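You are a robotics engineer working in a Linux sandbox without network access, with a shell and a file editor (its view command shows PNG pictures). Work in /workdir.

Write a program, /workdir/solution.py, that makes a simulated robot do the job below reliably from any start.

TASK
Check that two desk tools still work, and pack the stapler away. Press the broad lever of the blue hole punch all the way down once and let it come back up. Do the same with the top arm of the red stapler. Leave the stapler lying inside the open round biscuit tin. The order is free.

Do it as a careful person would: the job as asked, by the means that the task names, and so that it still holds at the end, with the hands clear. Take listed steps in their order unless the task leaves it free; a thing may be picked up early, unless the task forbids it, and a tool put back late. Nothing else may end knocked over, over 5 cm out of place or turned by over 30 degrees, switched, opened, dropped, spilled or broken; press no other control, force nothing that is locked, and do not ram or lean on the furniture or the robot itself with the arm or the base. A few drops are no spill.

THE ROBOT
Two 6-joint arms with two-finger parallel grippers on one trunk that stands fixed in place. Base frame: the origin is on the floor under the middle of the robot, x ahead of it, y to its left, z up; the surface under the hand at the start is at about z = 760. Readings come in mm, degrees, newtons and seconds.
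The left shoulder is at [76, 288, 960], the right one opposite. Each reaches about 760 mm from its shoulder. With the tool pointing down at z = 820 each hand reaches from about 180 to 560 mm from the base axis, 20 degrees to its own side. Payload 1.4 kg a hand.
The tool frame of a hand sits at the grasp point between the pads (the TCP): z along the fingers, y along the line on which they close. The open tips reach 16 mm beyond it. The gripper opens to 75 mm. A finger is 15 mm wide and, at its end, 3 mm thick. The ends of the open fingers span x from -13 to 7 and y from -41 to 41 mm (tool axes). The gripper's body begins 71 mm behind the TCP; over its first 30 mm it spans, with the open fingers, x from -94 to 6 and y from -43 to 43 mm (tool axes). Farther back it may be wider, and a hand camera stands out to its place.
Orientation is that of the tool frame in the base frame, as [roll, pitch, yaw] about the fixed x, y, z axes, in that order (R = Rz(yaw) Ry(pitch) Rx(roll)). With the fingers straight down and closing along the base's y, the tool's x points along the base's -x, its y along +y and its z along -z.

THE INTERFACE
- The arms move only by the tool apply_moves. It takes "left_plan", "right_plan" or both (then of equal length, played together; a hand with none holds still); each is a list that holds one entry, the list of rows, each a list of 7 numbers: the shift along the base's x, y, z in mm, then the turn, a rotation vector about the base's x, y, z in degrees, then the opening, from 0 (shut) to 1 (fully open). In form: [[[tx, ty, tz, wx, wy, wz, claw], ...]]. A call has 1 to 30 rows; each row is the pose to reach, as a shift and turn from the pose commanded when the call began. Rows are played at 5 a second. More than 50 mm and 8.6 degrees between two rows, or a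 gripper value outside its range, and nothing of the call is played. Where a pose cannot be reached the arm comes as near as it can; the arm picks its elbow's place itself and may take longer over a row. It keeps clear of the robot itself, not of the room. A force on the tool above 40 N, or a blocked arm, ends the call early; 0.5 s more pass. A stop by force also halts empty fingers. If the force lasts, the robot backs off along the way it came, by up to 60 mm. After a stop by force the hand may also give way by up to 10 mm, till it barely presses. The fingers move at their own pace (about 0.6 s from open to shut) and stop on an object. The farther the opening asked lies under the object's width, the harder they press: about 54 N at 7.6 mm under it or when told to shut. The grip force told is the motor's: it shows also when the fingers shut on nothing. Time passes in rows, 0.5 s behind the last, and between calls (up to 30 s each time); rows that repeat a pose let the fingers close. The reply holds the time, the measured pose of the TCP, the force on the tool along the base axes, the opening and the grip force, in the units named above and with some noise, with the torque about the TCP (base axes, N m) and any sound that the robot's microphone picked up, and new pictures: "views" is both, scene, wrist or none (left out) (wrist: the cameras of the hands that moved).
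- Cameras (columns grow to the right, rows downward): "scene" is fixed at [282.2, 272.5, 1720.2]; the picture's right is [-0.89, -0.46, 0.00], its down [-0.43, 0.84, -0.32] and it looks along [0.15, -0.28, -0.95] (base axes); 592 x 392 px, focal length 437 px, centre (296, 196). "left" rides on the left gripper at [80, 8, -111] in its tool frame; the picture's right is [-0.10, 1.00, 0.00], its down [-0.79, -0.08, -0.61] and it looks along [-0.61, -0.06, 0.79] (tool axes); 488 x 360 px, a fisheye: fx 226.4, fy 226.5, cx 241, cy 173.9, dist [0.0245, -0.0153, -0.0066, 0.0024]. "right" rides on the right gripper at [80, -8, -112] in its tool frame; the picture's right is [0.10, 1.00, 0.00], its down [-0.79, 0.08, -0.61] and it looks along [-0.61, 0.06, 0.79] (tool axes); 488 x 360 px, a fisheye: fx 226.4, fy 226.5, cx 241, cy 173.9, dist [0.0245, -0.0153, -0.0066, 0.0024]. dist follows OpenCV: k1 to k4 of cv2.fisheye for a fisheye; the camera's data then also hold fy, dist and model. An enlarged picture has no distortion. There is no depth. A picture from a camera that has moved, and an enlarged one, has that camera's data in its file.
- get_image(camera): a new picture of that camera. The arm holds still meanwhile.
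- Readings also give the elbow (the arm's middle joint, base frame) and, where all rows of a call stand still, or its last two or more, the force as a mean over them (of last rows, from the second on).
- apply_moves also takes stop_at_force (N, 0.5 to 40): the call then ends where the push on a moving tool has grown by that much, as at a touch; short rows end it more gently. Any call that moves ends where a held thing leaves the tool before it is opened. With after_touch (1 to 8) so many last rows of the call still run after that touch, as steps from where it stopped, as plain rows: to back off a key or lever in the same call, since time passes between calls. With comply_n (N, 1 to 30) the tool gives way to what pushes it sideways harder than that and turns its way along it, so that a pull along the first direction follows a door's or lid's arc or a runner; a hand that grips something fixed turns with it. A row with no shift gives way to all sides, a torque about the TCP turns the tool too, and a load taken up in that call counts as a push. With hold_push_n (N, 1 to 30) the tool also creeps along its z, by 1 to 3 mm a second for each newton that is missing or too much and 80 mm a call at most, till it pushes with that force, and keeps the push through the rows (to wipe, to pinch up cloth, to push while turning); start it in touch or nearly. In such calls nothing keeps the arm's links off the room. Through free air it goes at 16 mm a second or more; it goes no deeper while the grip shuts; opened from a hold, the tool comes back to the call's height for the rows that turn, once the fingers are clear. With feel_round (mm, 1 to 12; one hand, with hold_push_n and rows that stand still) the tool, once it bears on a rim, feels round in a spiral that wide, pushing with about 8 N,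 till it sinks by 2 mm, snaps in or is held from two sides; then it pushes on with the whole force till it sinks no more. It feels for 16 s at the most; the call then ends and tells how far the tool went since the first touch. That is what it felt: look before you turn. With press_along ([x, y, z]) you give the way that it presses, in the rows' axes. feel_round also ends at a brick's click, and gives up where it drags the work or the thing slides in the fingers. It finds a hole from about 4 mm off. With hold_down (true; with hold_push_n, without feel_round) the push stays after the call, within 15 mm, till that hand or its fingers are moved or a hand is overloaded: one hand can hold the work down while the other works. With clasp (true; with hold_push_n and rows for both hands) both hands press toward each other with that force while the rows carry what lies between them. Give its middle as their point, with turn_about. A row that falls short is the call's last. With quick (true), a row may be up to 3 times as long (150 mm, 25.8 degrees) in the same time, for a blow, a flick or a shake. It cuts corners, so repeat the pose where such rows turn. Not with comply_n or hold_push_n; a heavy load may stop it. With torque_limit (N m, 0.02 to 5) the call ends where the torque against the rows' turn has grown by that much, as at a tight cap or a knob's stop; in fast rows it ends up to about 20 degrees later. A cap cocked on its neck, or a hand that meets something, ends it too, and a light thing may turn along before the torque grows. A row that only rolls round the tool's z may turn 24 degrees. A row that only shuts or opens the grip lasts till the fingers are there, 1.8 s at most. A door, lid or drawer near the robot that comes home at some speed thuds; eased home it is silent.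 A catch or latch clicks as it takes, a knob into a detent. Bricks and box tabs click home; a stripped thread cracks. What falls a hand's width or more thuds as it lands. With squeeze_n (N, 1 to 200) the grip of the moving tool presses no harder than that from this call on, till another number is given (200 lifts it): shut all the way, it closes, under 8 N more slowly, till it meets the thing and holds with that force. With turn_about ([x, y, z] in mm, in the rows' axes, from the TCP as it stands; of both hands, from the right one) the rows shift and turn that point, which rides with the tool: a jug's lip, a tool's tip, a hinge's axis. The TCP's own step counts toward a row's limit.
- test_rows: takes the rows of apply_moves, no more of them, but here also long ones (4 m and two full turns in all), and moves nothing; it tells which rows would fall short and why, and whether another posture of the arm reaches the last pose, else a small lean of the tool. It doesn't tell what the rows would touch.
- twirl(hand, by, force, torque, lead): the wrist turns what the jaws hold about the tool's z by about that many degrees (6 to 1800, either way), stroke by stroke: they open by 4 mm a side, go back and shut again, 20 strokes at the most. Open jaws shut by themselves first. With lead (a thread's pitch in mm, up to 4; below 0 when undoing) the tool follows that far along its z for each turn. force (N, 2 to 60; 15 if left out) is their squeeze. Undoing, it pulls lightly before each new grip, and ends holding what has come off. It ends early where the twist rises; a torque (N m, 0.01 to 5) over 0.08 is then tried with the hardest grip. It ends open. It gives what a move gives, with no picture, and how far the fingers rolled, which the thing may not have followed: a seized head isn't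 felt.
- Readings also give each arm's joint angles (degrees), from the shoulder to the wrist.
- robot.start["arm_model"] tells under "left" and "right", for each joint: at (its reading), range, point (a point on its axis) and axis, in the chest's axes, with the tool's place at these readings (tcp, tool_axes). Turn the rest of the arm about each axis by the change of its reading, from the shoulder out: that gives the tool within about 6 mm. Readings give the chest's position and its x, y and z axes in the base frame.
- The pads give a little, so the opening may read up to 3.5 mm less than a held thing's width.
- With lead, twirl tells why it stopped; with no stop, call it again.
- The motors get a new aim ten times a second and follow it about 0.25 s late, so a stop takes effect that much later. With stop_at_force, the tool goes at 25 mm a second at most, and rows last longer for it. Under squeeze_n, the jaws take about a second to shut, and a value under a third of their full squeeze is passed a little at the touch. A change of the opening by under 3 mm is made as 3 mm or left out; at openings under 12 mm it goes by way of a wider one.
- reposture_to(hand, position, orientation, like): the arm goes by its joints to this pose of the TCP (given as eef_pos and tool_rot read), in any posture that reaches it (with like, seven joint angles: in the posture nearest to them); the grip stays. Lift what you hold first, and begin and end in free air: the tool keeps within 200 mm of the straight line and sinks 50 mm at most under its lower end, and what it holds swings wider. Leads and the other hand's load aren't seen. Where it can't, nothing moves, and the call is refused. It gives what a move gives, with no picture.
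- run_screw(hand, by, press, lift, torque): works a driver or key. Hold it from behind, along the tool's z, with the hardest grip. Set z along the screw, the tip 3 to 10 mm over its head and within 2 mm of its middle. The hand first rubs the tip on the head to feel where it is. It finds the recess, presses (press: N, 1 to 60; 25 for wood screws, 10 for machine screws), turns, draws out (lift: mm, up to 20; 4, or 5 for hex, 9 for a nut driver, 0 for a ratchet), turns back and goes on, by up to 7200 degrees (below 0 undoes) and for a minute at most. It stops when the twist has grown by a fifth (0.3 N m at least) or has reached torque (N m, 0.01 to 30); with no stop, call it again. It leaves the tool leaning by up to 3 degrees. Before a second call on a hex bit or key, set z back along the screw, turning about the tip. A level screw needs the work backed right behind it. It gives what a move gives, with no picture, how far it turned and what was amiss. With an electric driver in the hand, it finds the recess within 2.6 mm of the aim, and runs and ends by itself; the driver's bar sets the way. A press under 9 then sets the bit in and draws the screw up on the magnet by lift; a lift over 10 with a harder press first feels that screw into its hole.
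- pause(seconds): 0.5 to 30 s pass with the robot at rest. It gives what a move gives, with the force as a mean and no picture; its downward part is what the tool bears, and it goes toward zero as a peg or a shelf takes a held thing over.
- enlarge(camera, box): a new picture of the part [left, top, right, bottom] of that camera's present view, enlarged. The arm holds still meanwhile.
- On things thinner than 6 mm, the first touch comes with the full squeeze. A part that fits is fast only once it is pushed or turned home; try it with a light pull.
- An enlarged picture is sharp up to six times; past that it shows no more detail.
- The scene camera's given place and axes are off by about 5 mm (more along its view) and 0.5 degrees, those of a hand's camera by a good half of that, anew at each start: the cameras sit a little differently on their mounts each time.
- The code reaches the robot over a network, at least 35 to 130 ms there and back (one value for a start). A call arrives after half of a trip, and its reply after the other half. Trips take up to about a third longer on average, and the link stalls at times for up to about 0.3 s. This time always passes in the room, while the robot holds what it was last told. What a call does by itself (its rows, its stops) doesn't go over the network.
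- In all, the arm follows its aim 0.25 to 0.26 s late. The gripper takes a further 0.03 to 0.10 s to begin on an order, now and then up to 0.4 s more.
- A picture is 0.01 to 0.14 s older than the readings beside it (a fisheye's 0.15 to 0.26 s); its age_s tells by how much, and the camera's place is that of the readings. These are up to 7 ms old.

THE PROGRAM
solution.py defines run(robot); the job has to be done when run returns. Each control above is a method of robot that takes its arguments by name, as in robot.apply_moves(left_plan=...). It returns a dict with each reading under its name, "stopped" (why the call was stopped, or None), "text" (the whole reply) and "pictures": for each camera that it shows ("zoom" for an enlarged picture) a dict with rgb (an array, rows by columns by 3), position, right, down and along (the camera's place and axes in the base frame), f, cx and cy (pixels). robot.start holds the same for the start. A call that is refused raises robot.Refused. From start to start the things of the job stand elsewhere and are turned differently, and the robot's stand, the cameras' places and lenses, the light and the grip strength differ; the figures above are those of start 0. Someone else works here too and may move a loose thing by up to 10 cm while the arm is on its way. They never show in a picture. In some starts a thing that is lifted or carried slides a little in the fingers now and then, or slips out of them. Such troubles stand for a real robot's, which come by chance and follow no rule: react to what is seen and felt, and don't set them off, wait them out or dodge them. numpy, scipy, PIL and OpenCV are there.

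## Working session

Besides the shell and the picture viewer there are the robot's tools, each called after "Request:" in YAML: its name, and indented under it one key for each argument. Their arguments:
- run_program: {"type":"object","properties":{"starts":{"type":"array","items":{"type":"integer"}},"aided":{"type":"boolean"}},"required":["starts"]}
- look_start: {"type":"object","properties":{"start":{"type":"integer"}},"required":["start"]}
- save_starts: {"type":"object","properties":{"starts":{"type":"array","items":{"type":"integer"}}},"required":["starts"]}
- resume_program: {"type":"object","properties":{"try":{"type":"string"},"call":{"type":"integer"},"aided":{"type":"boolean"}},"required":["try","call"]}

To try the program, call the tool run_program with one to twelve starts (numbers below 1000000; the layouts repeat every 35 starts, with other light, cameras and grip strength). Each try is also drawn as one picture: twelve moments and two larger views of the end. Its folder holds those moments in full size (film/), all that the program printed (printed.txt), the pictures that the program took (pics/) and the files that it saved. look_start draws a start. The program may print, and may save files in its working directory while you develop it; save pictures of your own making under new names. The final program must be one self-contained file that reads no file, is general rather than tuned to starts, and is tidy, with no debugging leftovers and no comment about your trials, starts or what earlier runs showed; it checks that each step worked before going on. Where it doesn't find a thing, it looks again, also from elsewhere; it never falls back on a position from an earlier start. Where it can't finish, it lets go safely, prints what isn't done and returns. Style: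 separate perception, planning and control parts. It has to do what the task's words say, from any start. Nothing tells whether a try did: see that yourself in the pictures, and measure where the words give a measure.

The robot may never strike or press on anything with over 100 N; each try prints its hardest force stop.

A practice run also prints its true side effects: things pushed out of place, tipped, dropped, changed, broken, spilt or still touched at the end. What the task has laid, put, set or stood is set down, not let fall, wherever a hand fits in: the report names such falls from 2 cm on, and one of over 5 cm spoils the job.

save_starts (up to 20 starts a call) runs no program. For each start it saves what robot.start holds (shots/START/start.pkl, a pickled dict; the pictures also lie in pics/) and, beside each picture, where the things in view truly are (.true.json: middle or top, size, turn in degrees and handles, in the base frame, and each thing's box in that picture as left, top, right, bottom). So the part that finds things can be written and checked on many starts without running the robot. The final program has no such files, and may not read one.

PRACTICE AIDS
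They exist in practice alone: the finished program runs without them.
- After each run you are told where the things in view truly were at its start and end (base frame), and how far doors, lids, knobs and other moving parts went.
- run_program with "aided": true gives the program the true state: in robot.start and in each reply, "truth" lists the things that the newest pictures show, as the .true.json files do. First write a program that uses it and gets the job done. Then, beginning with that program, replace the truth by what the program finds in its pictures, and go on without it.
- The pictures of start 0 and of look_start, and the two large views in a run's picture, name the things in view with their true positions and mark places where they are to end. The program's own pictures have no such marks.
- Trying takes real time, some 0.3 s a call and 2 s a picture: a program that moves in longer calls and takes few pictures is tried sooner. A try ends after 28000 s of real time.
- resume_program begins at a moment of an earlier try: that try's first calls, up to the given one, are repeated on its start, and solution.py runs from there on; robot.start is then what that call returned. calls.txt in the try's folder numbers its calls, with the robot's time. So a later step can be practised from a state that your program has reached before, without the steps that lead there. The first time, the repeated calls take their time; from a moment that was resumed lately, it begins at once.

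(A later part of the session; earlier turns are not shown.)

Request:
run_program:
  starts: [15,16,17,18,19,35,37,39]
  aided: true

```text
start 15: the program ran to its end; ended at 233 s after 177 calls; force stops 0; side effects: none; picture: runs/010_start15/film.png
truly, at the start (base frame, mm): hole punch lever middle [530.0, -50.0, 818.0], turned to -0.0 degrees (shut 0.0, open 16.0); stapler arm middle [541.0, -200.0, 801.0], turned to -0.0 degrees (shut 0.0, open 9.0); stapler middle [540.0, -201.0, 776.0], turned 32.0 degrees; biscuit tin middle [521.0, 162.0, 802.0], turned -167.0 degrees; lid middle [520.0, 430.0, 777.0], turned -90.0 degrees; hole punch middle [540.0, -50.0, 779.0], turned -90.0 degrees; glue pot middle [755.0, 335.0, 783.0], turned -90.0 degrees; grey board middle [745.0, -205.0, 761.0], turned -4.0 degrees; bone folder middle [754.0, 152.0, 763.0], turned -78.0 degrees; sponge middle [765.0, 480.0, 775.0]; eraser middle [730.0, -40.0, 766.0], turned -65.0 degrees
truly, at the end (base frame, mm): hole punch lever middle [530.0, -50.0, 818.0], turned to -0.0 degrees (shut 0.0, open 16.0); stapler arm middle [517.0, 166.0, 805.0], turned to -0.0 degrees (shut 0.0, open 9.0); stapler middle [519.0, 166.0, 780.0], turned 170.0 degrees; biscuit tin middle [524.0, 161.0, 802.0], turned -167.0 degrees; lid middle [520.0, 430.0, 777.0], turned -90.0 degrees
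truly, parts that move: hole punch lever turns from 0 (shut) to 16 (open) degrees: -0 at the start, -0 to 16 on the way, -0 at the end; stapler arm turns from 0 (shut) to 9 (open) degrees: -0 at the start, -0 to 9 on the way, -0 at the end
Setback: the stapler is not where it was.
Done.

start 16: the program ran to its end; ended at 210 s after 159 calls; force stops 0; side effects: none; picture: runs/010_start16/film.png
truly, at the start (base frame, mm): hole punch lever middle [480.0, -50.0, 818.0], turned to -0.0 degrees (shut 0.0, open 16.0); stapler arm middle [494.0, -245.0, 801.0], turned to -0.0 degrees (shut 0.0, open 9.0); stapler middle [494.0, -244.0, 776.0], turned -74.0 degrees; biscuit tin middle [454.0, 203.0, 802.0], turned -82.0 degrees; lid middle [470.0, 430.0, 777.0], turned -90.0 degrees; hole punch middle [490.0, -50.0, 779.0], turned -90.0 degrees; glue pot middle [705.0, 335.0, 783.0], turned -90.0 degrees; grey board middle [695.0, -205.0, 761.0], turned -4.0 degrees; bone folder middle [704.0, 152.0, 763.0], turned -78.0 degrees; sponge middle [715.0, 480.0, 775.0]; eraser middle [680.0, -40.0, 766.0], turned -65.0 degrees; ruler middle [680.0, -610.0, 761.0], turned -88.0 degrees; iron weight middle [828.0, -338.0, 799.0], turned -90.0 degrees; foil sheet middle [824.0, 315.0, 761.0], its own corners [[776.0, 390.0, 761.0], [773.0, 241.0, 760.0], [873.0, 239.0, 760.0], [875.0, 389.0, 761.0]], 100% lying open
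truly, at the end (base frame, mm): hole punch lever middle [480.0, -50.0, 818.0], turned to -0.0 degrees (shut 0.0, open 16.0); stapler arm middle [445.0, 209.0, 805.0], turned to -0.0 degrees (shut 0.0, open 9.0); stapler middle [446.0, 208.0, 780.0], turned 170.0 degrees; biscuit tin middle [454.0, 203.0, 802.0], turned -82.0 degrees; lid middle [470.0, 430.0, 777.0], turned -90.0 degrees
truly, parts that move: hole punch lever turns from 0 (shut) to 16 (open) degrees: -0 at the start, -0 to 16 on the way, -0 at the end; stapler arm turns from 0 (shut) to 9 (open) degrees: -0 at the start, -0 to 9 on the way, -0 at the end
Done.

start 17: the program ran to its end; ended at 402 s after 277 calls; force stops 0; side effects: stapler was let fall 4 cm into its place; picture: runs/010_start17/film.png
truly, at the start (base frame, mm): hole punch lever middle [480.0, -50.0, 818.0], turned to -0.0 degrees (shut 0.0, open 16.0); stapler arm middle [588.0, -207.0, 801.0], turned to -0.0 degrees (shut 0.0, open 9.0); stapler middle [588.0, -206.0, 776.0], turned -102.0 degrees; biscuit tin middle [496.0, 189.0, 802.0], turned 80.0 degrees; lid middle [470.0, 430.0, 777.0], turned -90.0 degrees; hole punch middle [490.0, -50.0, 779.0], turned -90.0 degrees; glue pot middle [705.0, 335.0, 783.0], turned -90.0 degrees; grey board middle [695.0, -205.0, 761.0], turned -4.0 degrees; bone folder middle [704.0, 152.0, 763.0], turned -78.0 degrees; sponge middle [715.0, 480.0, 775.0]; eraser middle [680.0, -40.0, 766.0], turned -65.0 degrees; ruler middle [680.0, -610.0, 761.0], turned -88.0 degrees; iron weight middle [828.0, -338.0, 799.0], turned -90.0 degrees; foil sheet middle [824.0, 315.0, 761.0], its own corners [[776.0, 390.0, 761.0], [773.0, 241.0, 760.0], [873.0,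 239.0, 760.0], [875.0, 389.0, 761.0]], 100% lying open
truly, at the end (base frame, mm): hole punch lever middle [480.0, -50.0, 818.0], turned to -0.0 degrees (shut 0.0, open 16.0); stapler arm middle [395.0, -165.0, 801.0], turned to -0.0 degrees (shut 0.0, open 9.0); stapler middle [395.0, -163.0, 776.0], turned -82.0 degrees; biscuit tin middle [496.0, 189.0, 802.0], turned 80.0 degrees; lid middle [470.0, 430.0, 777.0], turned -90.0 degrees
truly, parts that move: hole punch lever turns from 0 (shut) to 16 (open) degrees: -0 at the start, -0 to 16 on the way, -0 at the end; stapler arm turns from 0 (shut) to 9 (open) degrees: -0 at the start, -0 to 9 on the way, -0 at the end; fifth signature turns from 0 (shut) to 175 (open) degrees: -0 at the start, -0 to -0 on the way, -0 at the end; third signature turns from 0 (shut) to 175 (open) degrees: -0 at the start, -0 to -0 on the way, -0 at the end; fourth signature turns from 0 (shut) to 175 (open) degrees: -0 at the start, -0 to -0 on the way, -0 at the end; second signature turns from 0 (shut) to 175 (open) degrees: -0 at the start, -0 to -0 on the way, -0 at the end
Setback: the stapler is not where it was.
Setback: the stapler does not sit well in the fingers.
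Setback: the stapler does not sit well in the fingers.
Setback: the stapler does not sit well in the fingers.
Setback: the left arm stopped: stopped in row 5 (left hand): the held thing left the tool; the commanded pose is now the measured one.
Not done: putting the stapler into the tin.

start 18: the program ran to its end; ended at 151 s after 115 calls; force stops 0; side effects: none; picture: runs/010_start18/film.png
truly, at the start (base frame, mm): hole punch lever middle [480.0, -100.0, 818.0], turned to -0.0 degrees (shut 0.0, open 16.0); stapler arm middle [523.0, -306.0, 801.0], turned to -0.0 degrees (shut 0.0, open 9.0); stapler middle [523.0, -304.0, 776.0], turned -86.0 degrees; biscuit tin middle [474.0, 123.0, 802.0], turned -161.0 degrees; lid middle [470.0, 380.0, 777.0], turned -90.0 degrees; hole punch middle [490.0, -100.0, 779.0], turned -90.0 degrees
truly, at the end (base frame, mm): hole punch lever middle [480.0, -100.0, 818.0], turned to -0.0 degrees (shut 0.0, open 16.0); stapler arm middle [471.0, 116.0, 805.0], turned to -0.0 degrees (shut 0.0, open 9.0); stapler middle [472.0, 117.0, 780.0], turned -127.0 degrees; biscuit tin middle [474.0, 123.0, 802.0], turned -161.0 degrees; lid middle [470.0, 380.0, 777.0], turned -90.0 degrees
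truly, parts that move: hole punch lever turns from 0 (shut) to 16 (open) degrees: -0 at the start, -0 to 16 on the way, -0 at the end; stapler arm turns from 0 (shut) to 9 (open) degrees: -0 at the start, -0 to 9 on the way, -0 at the end
Done.

start 19: the program ran to its end; ended at 207 s after 156 calls; force stops 0; side effects: none; picture: runs/010_start19/film.png
truly, at the start (base frame, mm): hole punch lever middle [480.0, 0.0, 818.0], turned to -0.0 degrees (shut 0.0, open 16.0); stapler arm middle [415.0, -195.0, 801.0], turned to -0.0 degrees (shut 0.0, open 9.0); stapler middle [415.0, -194.0, 776.0], turned -87.0 degrees; biscuit tin middle [464.0, 249.0, 802.0], turned -9.0 degrees; lid middle [470.0, 480.0, 777.0], turned -90.0 degrees; hole punch middle [490.0, 0.0, 779.0], turned -90.0 degrees; glue pot middle [705.0, 385.0, 783.0], turned -90.0 degrees; bone folder middle [704.0, 202.0, 763.0], turned -78.0 degrees; grey board middle [695.0, -155.0, 761.0], turned -4.0 degrees; ruler middle [680.0, -560.0, 761.0], turned -88.0 degrees; sponge middle [715.0, 530.0, 775.0]; eraser middle [680.0, 10.0, 766.0], turned -65.0 degrees; iron weight middle [828.0, -288.0, 799.0], turned -90.0 degrees; pencil middle [735.0, 25.0, 764.0], turned -96.0 degrees; foil sheet middle [824.0, 365.0, 761.0], its own corners [[776.0, 440.0, 761.0], [773.0, 291.0, 760.0], [873.0, 289.0, 760.0], [875.0, 439.0, 761.0]], 100% lying open
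truly, at the end (base frame, mm): hole punch lever middle [480.0, 0.0, 818.0], turned to -0.0 degrees (shut 0.0, open 16.0); stapler arm middle [453.0, 253.0, 805.0], turned to -0.0 degrees (shut 0.0, open 9.0); stapler middle [452.0, 253.0, 780.0], turned -10.0 degrees; biscuit tin middle [464.0, 249.0, 802.0], turned -9.0 degrees; lid middle [470.0, 480.0, 777.0], turned -90.0 degrees; ruler middle [680.0, -560.0, 761.0], turned -88.0 degrees
truly, parts that move: hole punch lever turns from 0 (shut) to 16 (open) degrees: -0 at the start, -0 to 16 on the way, -0 at the end; stapler arm turns from 0 (shut) to 9 (open) degrees: -0 at the start, -0 to 9 on the way, -0 at the end
Done.

start 35: the program ran to its end; ended at 333 s after 240 calls; force stops 0; side effects: none; picture: runs/010_start35/film.png
truly, at the start (base frame, mm): hole punch lever middle [530.0, 0.0, 818.0], turned to -0.0 degrees (shut 0.0, open 16.0); stapler arm middle [505.0, -152.0, 801.0], turned to -0.0 degrees (shut 0.0, open 9.0); stapler middle [506.0, -151.0, 776.0], turned -153.0 degrees; biscuit tin middle [499.0, 232.0, 802.0], turned 10.0 degrees; lid middle [520.0, 480.0, 777.0], turned -90.0 degrees; hole punch middle [540.0, 0.0, 779.0], turned -90.0 degrees; glue pot middle [755.0, 385.0, 783.0], turned -90.0 degrees; bone folder middle [754.0, 202.0, 763.0], turned -78.0 degrees; grey board middle [745.0, -155.0, 761.0], turned -4.0 degrees; ruler middle [730.0, -560.0, 761.0], turned -88.0 degrees; sponge middle [765.0, 530.0, 775.0]
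truly, at the end (base frame, mm): hole punch lever middle [530.0, 0.0, 818.0], turned to -0.0 degrees (shut 0.0, open 16.0); stapler arm middle [439.0, -127.0, 801.0], turned to -0.0 degrees (shut 0.0, open 9.0); stapler middle [439.0, -125.0, 776.0], turned -91.0 degrees; biscuit tin middle [499.0, 232.0, 802.0], turned 10.0 degrees; lid middle [520.0, 480.0, 777.0], turned -90.0 degrees
truly, parts that move: hole punch lever turns from 0 (shut) to 16 (open) degrees: -0 at the start, -0 to 16 on the way, -0 at the end; stapler arm turns from 0 (shut) to 9 (open) degrees: -0 at the start, -0 to 9 on the way, -0 at the end
Setback: the stapler does not sit well in the fingers.
Setback: the stapler does not sit well in the fingers.
Setback: the stapler does not sit well in the fingers.
Setback: the stapler does not sit well in the fingers.
Setback: the stapler does not sit well in the fingers.
Not done: putting the stapler into the tin.

start 37: the program ran to its end; ended at 230 s after 178 calls; force stops 0; side effects: none; picture: runs/010_start37/film.png
truly, at the start (base frame, mm): hole punch lever middle [430.0, 0.0, 818.0], turned to -0.0 degrees (shut 0.0, open 16.0); stapler arm middle [444.0, -128.0, 801.0], turned to -0.0 degrees (shut 0.0, open 9.0); stapler middle [443.0, -128.0, 776.0], turned -8.0 degrees; biscuit tin middle [405.0, 223.0, 802.0], turned -63.0 degrees; grey board middle [645.0, -155.0, 761.0], turned -4.0 degrees; hole punch middle [440.0, 0.0, 779.0], turned -90.0 degrees; ruler middle [630.0, -560.0, 761.0], turned -88.0 degrees; iron weight middle [778.0, -288.0, 799.0], turned -90.0 degrees; eraser middle [630.0, 10.0, 766.0], turned -65.0 degrees
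truly, at the end (base frame, mm): hole punch lever middle [430.0, 0.0, 818.0], turned to -0.0 degrees (shut 0.0, open 16.0); stapler arm middle [399.0, 230.0, 805.0], turned to -0.0 degrees (shut 0.0, open 9.0); stapler middle [400.0, 230.0, 780.0], turned 170.0 degrees; biscuit tin middle [405.0, 223.0, 802.0], turned -63.0 degrees; lid middle [420.0, 480.0, 777.0], turned -90.0 degrees; ruler middle [630.0, -560.0, 761.0], turned -88.0 degrees; sponge middle [665.0, 530.0, 775.0]; glue pot middle [655.0, 385.0, 783.0], turned -90.0 degrees; cotton rag middle [646.0, 674.0, 770.0], its own corners [[684.0, 718.0, 761.0], [737.0, 655.0, 761.0], [581.0, 593.0, 761.0], [607.0, 701.0, 765.0]], 64% lying open
truly, parts that move: hole punch lever turns from 0 (shut) to 16 (open) degrees: -0 at the start, -0 to 16 on the way, -0 at the end; stapler arm turns from 0 (shut) to 9 (open) degrees: -0 at the start, -0 to 9 on the way, -0 at the end
Setback: the stapler is not where it was.
Done.

start 39: the program ran to its end; ended at 277 s after 213 calls; force stops 0; side effects: none; picture: runs/010_start39/film.png
truly, at the start (base frame, mm): hole punch lever middle [430.0, 0.0, 818.0], turned to -0.0 degrees (shut 0.0, open 16.0); stapler arm middle [384.0, -142.0, 801.0], turned to -0.0 degrees (shut 0.0, open 9.0); stapler middle [385.0, -141.0, 776.0], turned -150.0 degrees; biscuit tin middle [475.0, 198.0, 802.0], turned 175.0 degrees; lid middle [420.0, 480.0, 777.0], turned -90.0 degrees; glue pot middle [655.0, 385.0, 783.0], turned -90.0 degrees; bone folder middle [654.0, 202.0, 763.0], turned -78.0 degrees; grey board middle [645.0, -155.0, 761.0], turned -4.0 degrees; hole punch middle [440.0, 0.0, 779.0], turned -90.0 degrees; ruler middle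 [630.0, -560.0, 761.0], turned -88.0 degrees; sponge middle [665.0, 530.0, 775.0]; eraser middle [630.0, 10.0, 766.0], turned -65.0 degrees; iron weight middle [778.0, -288.0, 799.0], turned -90.0 degrees; foil sheet middle [774.0, 365.0, 761.0], its own corners [[726.0, 440.0, 761.0], [723.0, 291.0, 760.0], [823.0, 289.0, 760.0], [825.0, 439.0, 761.0]], 100% lying open; pencil middle [685.0, 25.0, 764.0], turned -96.0 degrees
truly, at the end (base frame, mm): hole punch lever middle [430.0, 0.0, 818.0], turned to -0.0 degrees (shut 0.0, open 16.0); stapler arm middle [466.0, 201.0, 805.0], turned to -0.0 degrees (shut 0.0, open 9.0); stapler middle [467.0, 201.0, 780.0], turned 171.0 degrees; biscuit tin middle [475.0, 198.0, 802.0], turned 175.0 degrees; lid middle [420.0, 480.0, 777.0], turned -90.0 degrees; ruler middle [630.0, -560.0, 761.0], turned -88.0 degrees; sponge middle [665.0, 530.0, 775.0]; glue pot middle [655.0, 385.0, 783.0], turned -90.0 degrees; cotton rag middle [646.0, 674.0, 770.0], its own corners [[684.0, 718.0, 761.0], [737.0, 655.0, 761.0], [581.0, 593.0, 761.0], [607.0, 701.0, 765.0]], 64% lying open
truly, parts that move: hole punch lever turns from 0 (shut) to 16 (open) degrees: -0 at the start, -0 to 16 on the way, -0 at the end; stapler arm turns from 0 (shut) to 9 (open) degrees: -0 at the start, -0 to 9 on the way, -0 at the end; front board turns from 90 (shut) to 0 (open) degrees: 0 at the start, 0 to 0 on the way, 0 at the end
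Setback: the stapler is not where it was.
Done.
```

```bash
cd /workdir && wc -l src/*.py dev/*.py | tail -40 && cat src/a_common.py src/b1_view.py
```

```text
  110 src/a_common.py
  138 src/b1_view.py
  324 src/b2_find.py
  106 src/c1_chain.py
  192 src/c2_plan.py
  142 src/d1_arm.py
  279 src/d2_job.py
   37 dev/base.py
   47 dev/bfing.py
   60 dev/bundle.py
   18 dev/col.py
   26 dev/e1.py
   21 dev/e2.py
   15 dev/e3.py
   27 dev/e4.py
   10 dev/ed.py
   11 dev/grip.py
   23 dev/k.py
   24 dev/kin.py
   19 dev/lib.py
   12 dev/lst.py
   12 dev/mont.py
    8 dev/note.py
   10 dev/pic.py
   14 dev/stiff.py
   16 dev/t1.py
   13 dev/t2.py
    8 dev/t3.py
   23 dev/t4.py
   20 dev/t5.py
    9 dev/t6.py
    9 dev/t7.py
    8 dev/t8.py
   19 dev/tap.py
   14 dev/tips.py
   13 dev/v1.py
   22 dev/wrap.py
 1859 total
"""Test the hole punch and the stapler, and leave the stapler in the biscuit tin.

The scene camera finds the things; a hand's camera then finds them again from
close by, relative to the fingers, just before each touch. Where no single arm
reaches both the stapler and the tin, one arm sets it down for the other.
Lengths are in mm, angles in degrees, forces in N; poses are 4 x 4 matrices.
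"""
from contextlib import suppress
from dataclasses import dataclass, replace
from itertools import product

import cv2
import numpy as np
from scipy import ndimage
from scipy.optimize import least_squares
from scipy.spatial.transform import Rotation

HANDS = ("left", "right")
TABLE_Z = 760.0
FULL_OPENING = 75.0
TIN_RADIUS, TIN_HEIGHT, TIN_FLOOR = 97.5, 85.0, 4.0
WORK_AREA = np.array([[170.0, -620.0], [790.0, 620.0]])  # least and greatest x and y


class Trouble(Exception):
    """A step of the job did not work."""


# =============================================================================
# Geometry
# =============================================================================

def euler(order, *angles):
    angles = np.stack(np.broadcast_arrays(*angles), -1).astype(float)
    turns = Rotation.from_euler(order, angles.reshape(-1, len(order)), degrees=True)
    return turns.as_matrix().reshape(angles.shape[:-1] + (3, 3))


def turn_matrix(vector):
    vector = np.asarray(vector, float)
    turns = Rotation.from_rotvec(vector.reshape(-1, 3), degrees=True)
    return turns.as_matrix().reshape(vector.shape[:-1] + (3, 3))


def turn_between(start, end):
    """The rotation vector, about the base axes, from one pose to another."""
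    turn = end[..., :3, :3] @ np.swapaxes(start[..., :3, :3], -1, -2)
    return Rotation.from_matrix(turn).as_rotvec(degrees=True)


def make_pose(position, rotation=np.eye(3)):
    position = np.asarray(position, float)
    pose = np.zeros(np.broadcast_shapes(position.shape[:-1], rotation.shape[:-2]) + (4, 4))
    pose[..., :3, :3], pose[..., :3, 3], pose[..., 3, 3] = rotation, position, 1.0
    return pose


def table_pose(x, y, yaw=0.0, height=0.0):
    position = np.stack(np.broadcast_arrays(x, y, TABLE_Z + height), -1)
    return make_pose(position, euler("Z", yaw))


def tool_pose(position, heading, tilt):
    """Fingers down, then leant by `tilt` toward `heading`; they close across it."""
    return make_pose(position, euler("ZY", heading, 180.0 - np.asarray(tilt)))


def place_of(pose):
    return pose[..., :3, 3]


def yaw_of(pose):
    return np.degrees(np.arctan2(pose[..., 1, 0], pose[..., 0, 0]))


def wrapped(angle):
    return (angle + 180.0) % 360.0 - 180.0


def shifted(pose, shift):
    return make_pose(place_of(pose) + shift, pose[..., :3, :3])


def raised(pose, height):
    return shifted(pose, np.multiply.outer(height, [0.0, 0.0, 1.0]))


def turned(pose, vector):
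    return make_pose(place_of(pose), turn_matrix(vector) @ pose[..., :3, :3])


def transform(pose, points):
    return np.asarray(points) @ np.swapaxes(pose[..., :3, :3], -1, -2) + pose[..., None, :3, 3]


def distance(one, other):
    return np.linalg.norm(place_of(one) - place_of(other), axis=-1)


def between(start, end, count=25):
    """Poses on the straight way from one pose to another, both included."""
    share = np.linspace(0.0, 1.0, count)[:, None]
    line = shifted(start, share * (place_of(end) - place_of(start)))
    return turned(line, share * turn_between(start, end))


def unit(vectors):
    return vectors / (np.linalg.norm(vectors, axis=-1, keepdims=True) + 1e-9)


# =============================================================================
# Perception
# =============================================================================

class View:
    """A picture with its camera model and colour classes."""

    def __init__(self, picture):
        self.origin = np.array(picture["position"], float)
        self.axes = np.array([picture[name] for name in ("right", "down", "along")], float)
        self.focal = np.array([picture["f"], picture.get("fy", picture["f"])])
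        self.centre = np.array([picture["cx"], picture["cy"]]) - 0.5
        self.fisheye = picture.get("model") == "fisheye"
        if self.fisheye:
            self.angles = np.linspace(0.0, 1.7, 200)
            self.radii = self.angles * np.polyval([*picture["dist"][::-1], 1.0], self.angles**2)
        self.rgb = cv2.GaussianBlur(np.asarray(picture["rgb"], np.float32) / 255, (0, 0), 0.8)
        self.size = np.array(self.rgb.shape[1::-1])
        self.hidden = np.zeros(self.rgb.shape[:2], bool)

        hue, saturation, self.brightness = cv2.split(cv2.cvtColor(self.rgb, cv2.COLOR_RGB2HSV))
        hue, chroma = wrapped(hue), saturation * self.brightness
        self.masks = {
            "red": (hue > -25) & (hue < 11) & (saturation > 0.3) & (chroma > 0.12),
            "blue": (hue > -165) & (hue < -105) & (saturation > 0.18) & (chroma > 0.07),
            "wood": (hue >= 11) & (hue < 38) & (saturation > 0.5) & (chroma > 0.1),
        }

    def pixels(self, points):
        local = (np.asarray(points) - self.origin) @ self.axes.T
        if not self.fisheye:
            return self.centre + self.focal * local[..., :2] / local[..., 2:]
        angle = np.arctan2(np.linalg.norm(local[..., :2], axis=-1), local[..., 2])
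        radius = np.interp(angle, self.angles, self.radii)
        return self.centre + self.focal * unit(local[..., :2]) * radius[..., None]

    def rays(self, pixels):
        flat = (np.asarray(pixels, float) - self.centre) / self.focal
        radius = np.linalg.norm(flat, axis=-1, keepdims=True)
        angle = np.interp(radius, self.radii, self.angles) if self.fisheye else np.arctan(radius)
        return np.concatenate([unit(flat) * np.sin(angle), np.cos(angle)], -1) @ self.axes

    def at_height(self, pixels, height):
        """Where the pixels' rays meet the level `height` above the table."""
        rays = self.rays(pixels)
        drop = TABLE_Z + height - self.origin[2]
        return self.origin + rays * drop / np.minimum(rays[..., 2:], -0.02)

    def sample(self, image, points, outside=0.0):
        """The values of an image of this view at points in the room."""
        pixels = np.moveaxis(self.pixels(points), -1, 0)[::-1]
        return ndimage.map_coordinates(np.asarray(image, np.float32), pixels, order=1, cval=outside)

    def shows(self, points):
        return self.sample(self.hidden, points, outside=1.0) == 0.0

    def scale_at(self, point):
        """Pixels per mm."""
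        return self.focal[0] / np.linalg.norm(point - self.origin)

    def hide(self, parts, pose):
        """Leave out the pixels in which known convex parts block the view."""
        self.hidden |= grown(silhouette(self, parts, pose), 6)


def disc(radius):
    return cv2.getStructuringElement(cv2.MORPH_ELLIPSE, (2 * int(radius) + 1,) * 2)


def opened(mask, radius):
    return cv2.morphologyEx(mask.astype(np.uint8), cv2.MORPH_OPEN, disc(radius)) > 0


def grown(mask, radius):
    return cv2.dilate(mask.astype(np.uint8), disc(radius)) > 0


def without_specks(mask, least_area):
    labels, _ = ndimage.label(mask)
    return mask & (np.bincount(labels.ravel())[labels] >= least_area)


def border_pixels(mask, usable, most=250):
    """Points halfway between usable pixels inside and outside a mask."""
    across = np.argwhere((mask[:, 1:] != mask[:, :-1]) & usable[:, 1:]) + [0.0, 0.5]
    down = np.argwhere((mask[1:] != mask[:-1]) & usable[1:]) + [0.5, 0.0]
    points = np.concatenate([across, down])[:, ::-1]
    return np.random.default_rng(0).permutation(points)[:most]


def mirrored(half):
    half = np.array(half, float)
    return np.concatenate([half, half * [1, -1, 1]])


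def slab(length, width, radius, height):
    """Corners of a plate with rounded corners that lies on the table."""
    arc = np.radians([0, 45, 90])
    corner = np.column_stack([np.cos(arc), np.sin(arc)]) * radius + [length / 2, width / 2] - radius
    return mirrored([(side * x, y, z) for x, y in corner for side in (1, -1) for z in (1, height)])


def outline_gaps(parts, pose, origin, rays):
    """How far each ray passes outside (+) or inside (-) the outline of convex parts."""
    reach = np.linalg.norm(transform(pose, parts[0]).mean(0) - origin)
    gaps = []
    for part in parts:
        corners = transform(pose, part) - origin
        ahead = unit(unit(corners).mean(0))
        side = unit(np.cross(ahead, np.eye(3)[np.abs(ahead).argmin()]))
        flat = corners @ np.array([side, np.cross(ahead, side)]).T / (corners @ ahead)[:, None]
        ring = corners[cv2.convexHull(flat.astype(np.float32), returnPoints=False)[:, 0]]
        gaps.append((rays @ unit(np.cross(np.roll(ring, -1, 0), ring)).T).max(1))
    return reach * np.min(gaps, axis=0)


def silhouette(view, parts, pose):
    """The pixels that convex parts cover."""
    mask = np.zeros(view.size[::-1], np.uint8)
    for part in parts:
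        corners = transform(pose, part)
        points = ((corners + corners[:, None]) / 2).reshape(-1, 3)
        cv2.fillConvexPoly(mask, cv2.convexHull(view.pixels(points).round().astype(np.int32)), 1)
    return mask > 0



def finger_sections(opening):
    """Corners of cuts through the two fingers from tip to root, in the tool frame."""
    cuts = [(15, -8, 3), (-3, -17, 6), (-20, -28, 12), (-40, -45, 20), (-60, -90, 26)]
    return np.array([[[(x, side * (opening / 2 + y), z) for x in (back, 7) for y in (0, thickness)]
                      for z, back, thickness in cuts] for side in (1, -1)])


def finger_parts(opening):
    sections = finger_sections(opening)
    return np.concatenate([sections[:, :-1], sections[:, 1:]], axis=2).reshape(-1, 8, 3)
```

```bash
cd /workdir && cat src/b2_find.py
```

```text
@dataclass(frozen=True, eq=False)
class DeskTool:
    """A lever tool as convex parts; x points to the lever's free end, z up from its foot."""

    name: str
    colour: str
    painted: list  # the coloured parts, the lever first
    foot: np.ndarray
    hinge: np.ndarray
    swing: float  # how far the lever goes down
    press_point: np.ndarray
    upright: bool = True

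    @property
    def corners(self):
        return np.concatenate([*self.painted, self.foot])

    def lever_motion(self, share):
        """What moves the lever down by a share of its whole way."""
        return make_pose(self.hinge, euler("Y", share * self.swing)) @ make_pose(-self.hinge)

    def pressed(self):
        lever = transform(self.lever_motion(1.0), self.painted[0])
        return replace(self, painted=[lever, *self.painted[1:]])

    def fallen(self, fall):
        return replace(self, painted=[transform(fall, part) for part in self.painted],
                       foot=transform(fall, self.foot), upright=False)


STAPLER = DeskTool(
    name="stapler", colour="red",
    painted=[mirrored([
        (-71.5, 11, 24.5), (-73, 9.5, 36), (-67, 17, 27.5), (-68, 17, 35), (-65, 11, 43),
        (-1, 18.5, 40), (-2.5, 18, 49.5), (0, 12, 55), (43.5, 18, 45), (39.5, 17.5, 52),
        (41.5, 11, 58.5), (62.5, 16, 45), (63, 15.5, 52.5), (69.5, 7.5, 45.5), (68.5, 6, 54.5),
        (61, 8.5, 58)])],
    foot=slab(150, 38, 9, 7), hinge=np.array([-59.0, 0.0, 24.0]), swing=9.0,
    press_point=np.array([46.0, 0.0, 57.0]))

PUNCH = DeskTool(
    name="hole punch", colour="blue",
    painted=[mirrored([(-32.5, 53, 33.5), (-31, 51, 35.5), (3, 53, 58), (-1, 54.5, 48),
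                       (44.5, 53, 70), (45.5, 53, 60.5), (48, 26.5, 70.5), (49.5, 29.5, 59),
                       (20.5, 30, 69.5)]),
             mirrored([(-43, 51, 11), (-44.5, 51, 30.5), (-38, 47, 37), (1, 52, 13.5),
                       (-5, 51, 35.5)])],
    foot=slab(105, 115, 9, 10), hinge=np.array([-29.0, 0.0, 34.0]), swing=16.0,
    press_point=np.array([34.0, 0.0, 71.0]))

WAYS_TO_LIE = {
    PUNCH: [PUNCH],
    STAPLER: [STAPLER, *(STAPLER.fallen(make_pose([0, 26 * side, 19], euler("X", 90 * side)))
                         for side in (1, -1))],
}


@dataclass
class Placed:
    """A tool where it stands or lies."""

    tool: DeskTool
    pose: np.ndarray


@dataclass
class Sighting:
    """Where a picture shows a thing, against a guess."""

    change: np.ndarray  # a shift, then a rotation vector about a pivot
    pose: np.ndarray
    misfit: float


WORST_MISFIT, WORST_CLOSE_MISFIT = 1.6, 2.2  # from close by, glare spoils more of an outline
NO_CHANGE = np.zeros(6)
RESTING_SPREAD = np.array([20.0, 20.0, 6.0, 3.0, 3.0, 6.0])  # likely changes, in base axes
HELD_SPREAD = np.array([6.0, 3.0, 6.0, 2.0, 6.0, 2.0])  # in tool axes


def displaced(pose, pivot, change):
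    motion = make_pose([0, 0, 0], turn_matrix(change[3:])) @ make_pose(change[:3])
    return pivot @ motion @ np.linalg.inv(pivot) @ pose


def solve(gaps, change, spread, tolerance):
    """The change that closes most gaps, ignores those far beyond tolerance and stays likely."""
    def errors(values):
        gap = gaps(values) / tolerance
        return np.concatenate([0.5 * np.sign(gap) * np.sqrt(np.log1p(gap**2)), values / spread])
    return least_squares(errors, change, x_scale=np.minimum(spread, 5.0), max_nfev=25,
                         ftol=1e-3).x


def colour_patches(view, tool, scale):
    """Masks of the largest patches of a tool's colour, without thin streaks."""
    mask = ndimage.binary_fill_holes(~opened(~opened(view.masks[tool.colour], 1), max(1, 3 * scale)))
    labels, count = ndimage.label(opened(mask, max(2, 6 * scale)))
    order = 1 + np.argsort(-np.bincount(labels.ravel(), minlength=count + 1)[1:])
    return [grown(labels == label, 3 * scale) & mask for label in order[:5]]


def patch_anywhere(view, tool):
    """The patch on the table that has a tool's colour and about its size, or None."""
    for patch in colour_patches(view, tool, view.scale_at(view.at_height(view.size / 2, 45.0))):
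        middle = view.at_height(np.argwhere(patch).mean(0)[::-1], 45.0)
        size = patch.sum() / view.scale_at(middle)**2 / np.ptp(tool.foot, axis=0)[:2].prod()
        if 0.25 < size < 1.8 and (middle[:2] > WORK_AREA[0]).all() and (middle[:2] < WORK_AREA[1]).all():
            return patch
    return None


def patch_near(view, tool, pose):
    """The patch that has a tool's colour, and about its place and size at a pose; or None."""
    scale = view.scale_at(place_of(pose))
    expected = silhouette(view, tool.painted, pose)
    nearby = ndimage.distance_transform_edt(~expected) < 25.0 * scale
    for patch in colour_patches(view, tool, scale):
        if nearby[patch].any() and 0.3 < patch.sum() / (1 + (expected & ~view.hidden).sum()) < 3.0:
            return patch
    return None


def fit_tool(view, tool, patch, guess, pivot, spread, change):
    """Fit a tool's model to the outlines of its coloured patch and of its foot on the wood.

    The misfit is the mean distance left between the outlines.
    """
    def gaps(parts, rays, values):
        return outline_gaps(parts, displaced(guess, pivot, values), view.origin, rays)

    edge = view.rays(border_pixels(patch, ~view.hidden))
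    for tolerance in (2.5,) if change.any() else (12.0, 2.5):
        change = solve(lambda values: gaps(tool.painted, edge, values), change, spread, tolerance)

    pose = displaced(guess, pivot, change)
    scale = view.scale_at(place_of(pose))
    around = grown(silhouette(view, [tool.foot], pose), 7 * scale) & ~grown(patch, 2 + scale)
    wood = without_specks(opened(view.masks["wood"], 1), (25 * scale)**2)
    foot = view.rays(border_pixels(wood, around & ~view.hidden, most=120))

    def all_gaps(values):
        return np.concatenate([gaps(tool.painted, edge, values), gaps([tool.foot], foot, values)])

    change = solve(all_gaps, change, spread, 1.0)
    misfit = np.minimum(np.abs(all_gaps(change)), 4.0).mean() + 0.004 * ((change / spread)**2).sum()
    return Sighting(change, displaced(guess, pivot, change), misfit)


def onto_table(view, pose, height=0.0):
    """Slide a pose along the line of sight until it is `height` above the table."""
    return make_pose(view.at_height(view.pixels(place_of(pose)), height), pose[:3, :3])


def locate_tool(view, kind):
    """A tool that rests anywhere in the picture, or None."""
    patch = patch_anywhere(view, kind)
    if patch is None:
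        return None
    pixels = np.argwhere(patch)[:, ::-1]
    _, (length, width), angle = cv2.minAreaRect(view.at_height(pixels, 45.0)[:, :2].astype(np.float32))
    yaws = angle + 90.0 * (width > length) + np.arange(0, 360, 180 if kind is STAPLER else 90)
    slant = 3.0 if view.fisheye else 0.6
    spread = np.array([30.0, 30.0, 10.0, slant, slant, 20.0])
    best, least = None, WORST_MISFIT
    for tool, yaw in product(WAYS_TO_LIE[kind], yaws):
        middle = np.concatenate(tool.painted).mean(0)
        x, y, _ = view.at_height(pixels.mean(0), middle[2])
        guess = table_pose(x, y, yaw) @ make_pose(-middle * [1, 1, 0])
        seen = fit_tool(view, tool, patch, guess, table_pose(x, y), spread, NO_CHANGE)
        note("  locate", tool.name, seen.misfit)
        if seen.misfit < least:
            pose = onto_table(view, seen.pose)
            best, least = Placed(tool, table_pose(*pose[:2, 3], yaw_of(pose))), seen.misfit
    return best


def sight_tool(view, expected, pivot, spread, change=NO_CHANGE):
    """Where a hand's camera sees a tool that is expected at a pose, or None."""
    patch = patch_near(view, expected.tool, displaced(expected.pose, pivot, change))
    if patch is None:
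        return None
    seen = fit_tool(view, expected.tool, patch, expected.pose, pivot, spread, change)
    note("sight", expected.tool.name, seen.change, seen.misfit)
    return seen if seen.misfit < WORST_CLOSE_MISFIT else None


def plan_grid(low, high, step, height=0.0):
    """Points on a level above the table, indexed by x and y."""
    x, y = np.meshgrid(*(np.arange(a, b, step) for a, b in zip(low, high)), indexing="ij")
    return np.stack([x, y, np.full_like(x, TABLE_Z + height)], -1)


def spokes(count):
    angles = np.linspace(0.0, 2 * np.pi, count, endpoint=False)
    return np.column_stack([np.cos(angles), np.sin(angles), np.zeros(count)])


def rim_candidates(view, low, high, height, count):
    """Middles of circles of the tin's size that have an edge all round and no wood inside."""
    step, border = 3.0, 36
    grid = plan_grid(low - step * border, high + step * border, step, height)
    colours = np.stack([view.sample(plane, grid) for plane in cv2.split(view.rgb)], -1)
    metal = 1.0 - view.sample(view.masks["wood"], grid, outside=1.0)

    def at(image, offset):
        i, j = border + np.round(offset[:2] / step).astype(int)
        return image[i:i + image.shape[0] - 2 * border, j:j + image.shape[1] - 2 * border]

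    def contrast(point, way):
        return np.abs(at(colours, point + way) - at(colours, point - way)).sum(-1)

    score = 0.0
    for spoke in spokes(60):
        rim, along = TIN_RADIUS * spoke, np.cross(spoke, [0, 0, 1])
        edge = np.clip((contrast(rim, 5 * spoke) - contrast(rim, 5 * along)) / 0.15, 0, 1)
        score = score + edge * at(metal, rim - 8 * spoke) * at(metal, 0.6 * rim)
    score = ndimage.gaussian_filter(score, 0.7)
    peaks = np.argwhere(score == ndimage.maximum_filter(score, 7))
    best = peaks[np.argsort(-score[tuple(peaks.T)])[:count]]
    return at(grid, np.zeros(2))[tuple(best.T)]


def fit_rim(view, guess, pivot, spread, change):
    """Fit the tin's rim to the edges near it. The misfit is the share of the rim not found."""
    ways = spokes(120)
    rim = TIN_RADIUS * ways + [0.0, 0.0, TIN_HEIGHT]

    def gaps(values):
        inverse = np.linalg.inv(displaced(guess, pivot, values))
        origin, slopes = transform(inverse, [view.origin])[0], rays @ inverse[:3, :3].T
        hits = origin + slopes * (TIN_HEIGHT - origin[2]) / slopes[:, 2:]
        return np.hypot(hits[:, 0], hits[:, 1]) - TIN_RADIUS

    for span in (12.0, 7.0, 5.0):
        steps = np.arange(-span, span, 0.5)
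        lines = transform(displaced(guess, pivot, change), rim[:, None] + steps[:, None] * ways[:, None])
        colours = np.stack([view.sample(plane, lines) for plane in cv2.split(view.rgb)], -1)
        slope = np.abs(ndimage.gaussian_filter1d(colours, 2.0, axis=1, order=1)).sum(-1)
        clear = view.shows(lines).all(1) & (slope.max(1) > 0.008)
        rays = unit(lines[np.arange(len(rim)), slope.argmax(1)] - view.origin)[clear]
        change = solve(gaps, change, spread, span / 4)
    found = (np.abs(gaps(change)) < 1.2).sum() / len(rim)
    return Sighting(change, displaced(guess, pivot, change), 1.0 - found)


def looks_like_lid(view, pose):
    """Whether a round thing has a light and even face; the open tin's inside is shaded."""
    face = transform(raised(pose, TIN_HEIGHT), np.concatenate([r * spokes(r) for r in range(5, 86, 5)]))
    dark, middle, light = np.percentile(view.sample(view.rgb[..., 1], face[view.shows(face)]), [5, 50, 95])
    return middle > 1.15 * np.median(view.brightness[view.masks["wood"]]) and light - dark < 0.45 * middle


def locate_tin(view):
    """The pose of the open tin anywhere in the picture, or None."""
    slant = 3.0 if view.fisheye else 0.5
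    spread = np.array([10.0, 10.0, 10.0, slant, slant, 0.1])
    best, least = None, 0.6
    for x, y, _ in rim_candidates(view, *WORK_AREA, TIN_HEIGHT, count=5):
        guess = table_pose(x, y)
        seen = fit_rim(view, guess, raised(guess, TIN_HEIGHT), spread, NO_CHANGE)
        if seen.misfit < least and not looks_like_lid(view, seen.pose):
            rim = onto_table(view, raised(seen.pose, TIN_HEIGHT), TIN_HEIGHT)
            best, least = table_pose(*rim[:2, 3]), seen.misfit
    note("  locate tin", least)
    return best


def sight_tin(view, expected, pivot, change=NO_CHANGE):
    """Where a hand's camera sees the tin that is expected at a pose, or None."""
    middle = expected[:2, 3]
    starts = [change] if change.any() else [
        np.array([x - middle[0], y - middle[1], rise, 0.0, 0.0, 0.0]) for rise in (-10.0, 0.0, 10.0)
        for x, y, _ in rim_candidates(view, middle - 50, middle + 50, TIN_HEIGHT + rise, count=2)]
    spread = np.array([20.0, 20.0, 7.0, 2.5, 2.5, 0.1])
    seen = min((fit_rim(view, expected, pivot, spread, start) for start in starts),
               key=lambda fit: fit.misfit)
    note("sight tin", seen.change, seen.misfit)
    return seen if seen.misfit < 0.72 else None


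class TableMap:
    """Distances to the table's edge and to whatever else lies on it."""

    STEP = 3.0

    def __init__(self, view, known):
        """`known` masks the things whose shapes are dealt with elsewhere."""
        grid = plan_grid(*WORK_AREA, self.STEP)
        wood = view.sample(view.masks["wood"], grid) > 0.5
        labels, count = ndimage.label(opened(~opened(~wood, 2), 7))
        if count == 0:
            raise Trouble("the table is not in sight")
        areas = np.bincount(labels.ravel())[1:]
        wide = np.isin(labels, 1 + np.flatnonzero(areas > 0.2 * areas.max()))
        top = np.zeros(wood.shape, np.uint8)
        cv2.fillConvexPoly(top, cv2.convexHull(np.argwhere(wide)[:, ::-1].astype(np.int32)), 1)
        clutter = opened((top > 0) & ~wood & (view.sample(known, grid) < 0.5), 2)
        self.to_edge = self.STEP * (ndimage.distance_transform_edt(top)
                                    - ndimage.distance_transform_edt(1 - top))
        self.to_clutter = self.STEP * ndimage.distance_transform_edt(~clutter)

    def least(self, distances, points):
        """The least value of one of the distance maps under each set of points."""
        cells = np.moveaxis((points[..., :2] - WORK_AREA[0]) / self.STEP, -1, 0)
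        return ndimage.map_coordinates(distances, cells, order=1, mode="nearest").min(-1)


class Layout:
    """Where the things of the job are, and where the table is bare."""

    def __init__(self, scene, punch, stapler, tin):
        self.punch, self.stapler, self.tin = punch, stapler, tin
        wall = np.concatenate([TIN_RADIUS * spokes(24) + [0, 0, z] for z in (0.0, TIN_HEIGHT)])
        known = silhouette(scene, [wall], tin)
        for placed in (punch, stapler):
            known |= silhouette(scene, [placed.tool.corners], placed.pose)
        self.table = TableMap(scene, grown(known, 3))

    def stapler_in_tin(self):
        corners = transform(self.stapler.pose, self.stapler.tool.corners) - place_of(self.tin)
        return np.hypot(corners[:, 0], corners[:, 1]).max() < TIN_RADIUS + 10.0
```

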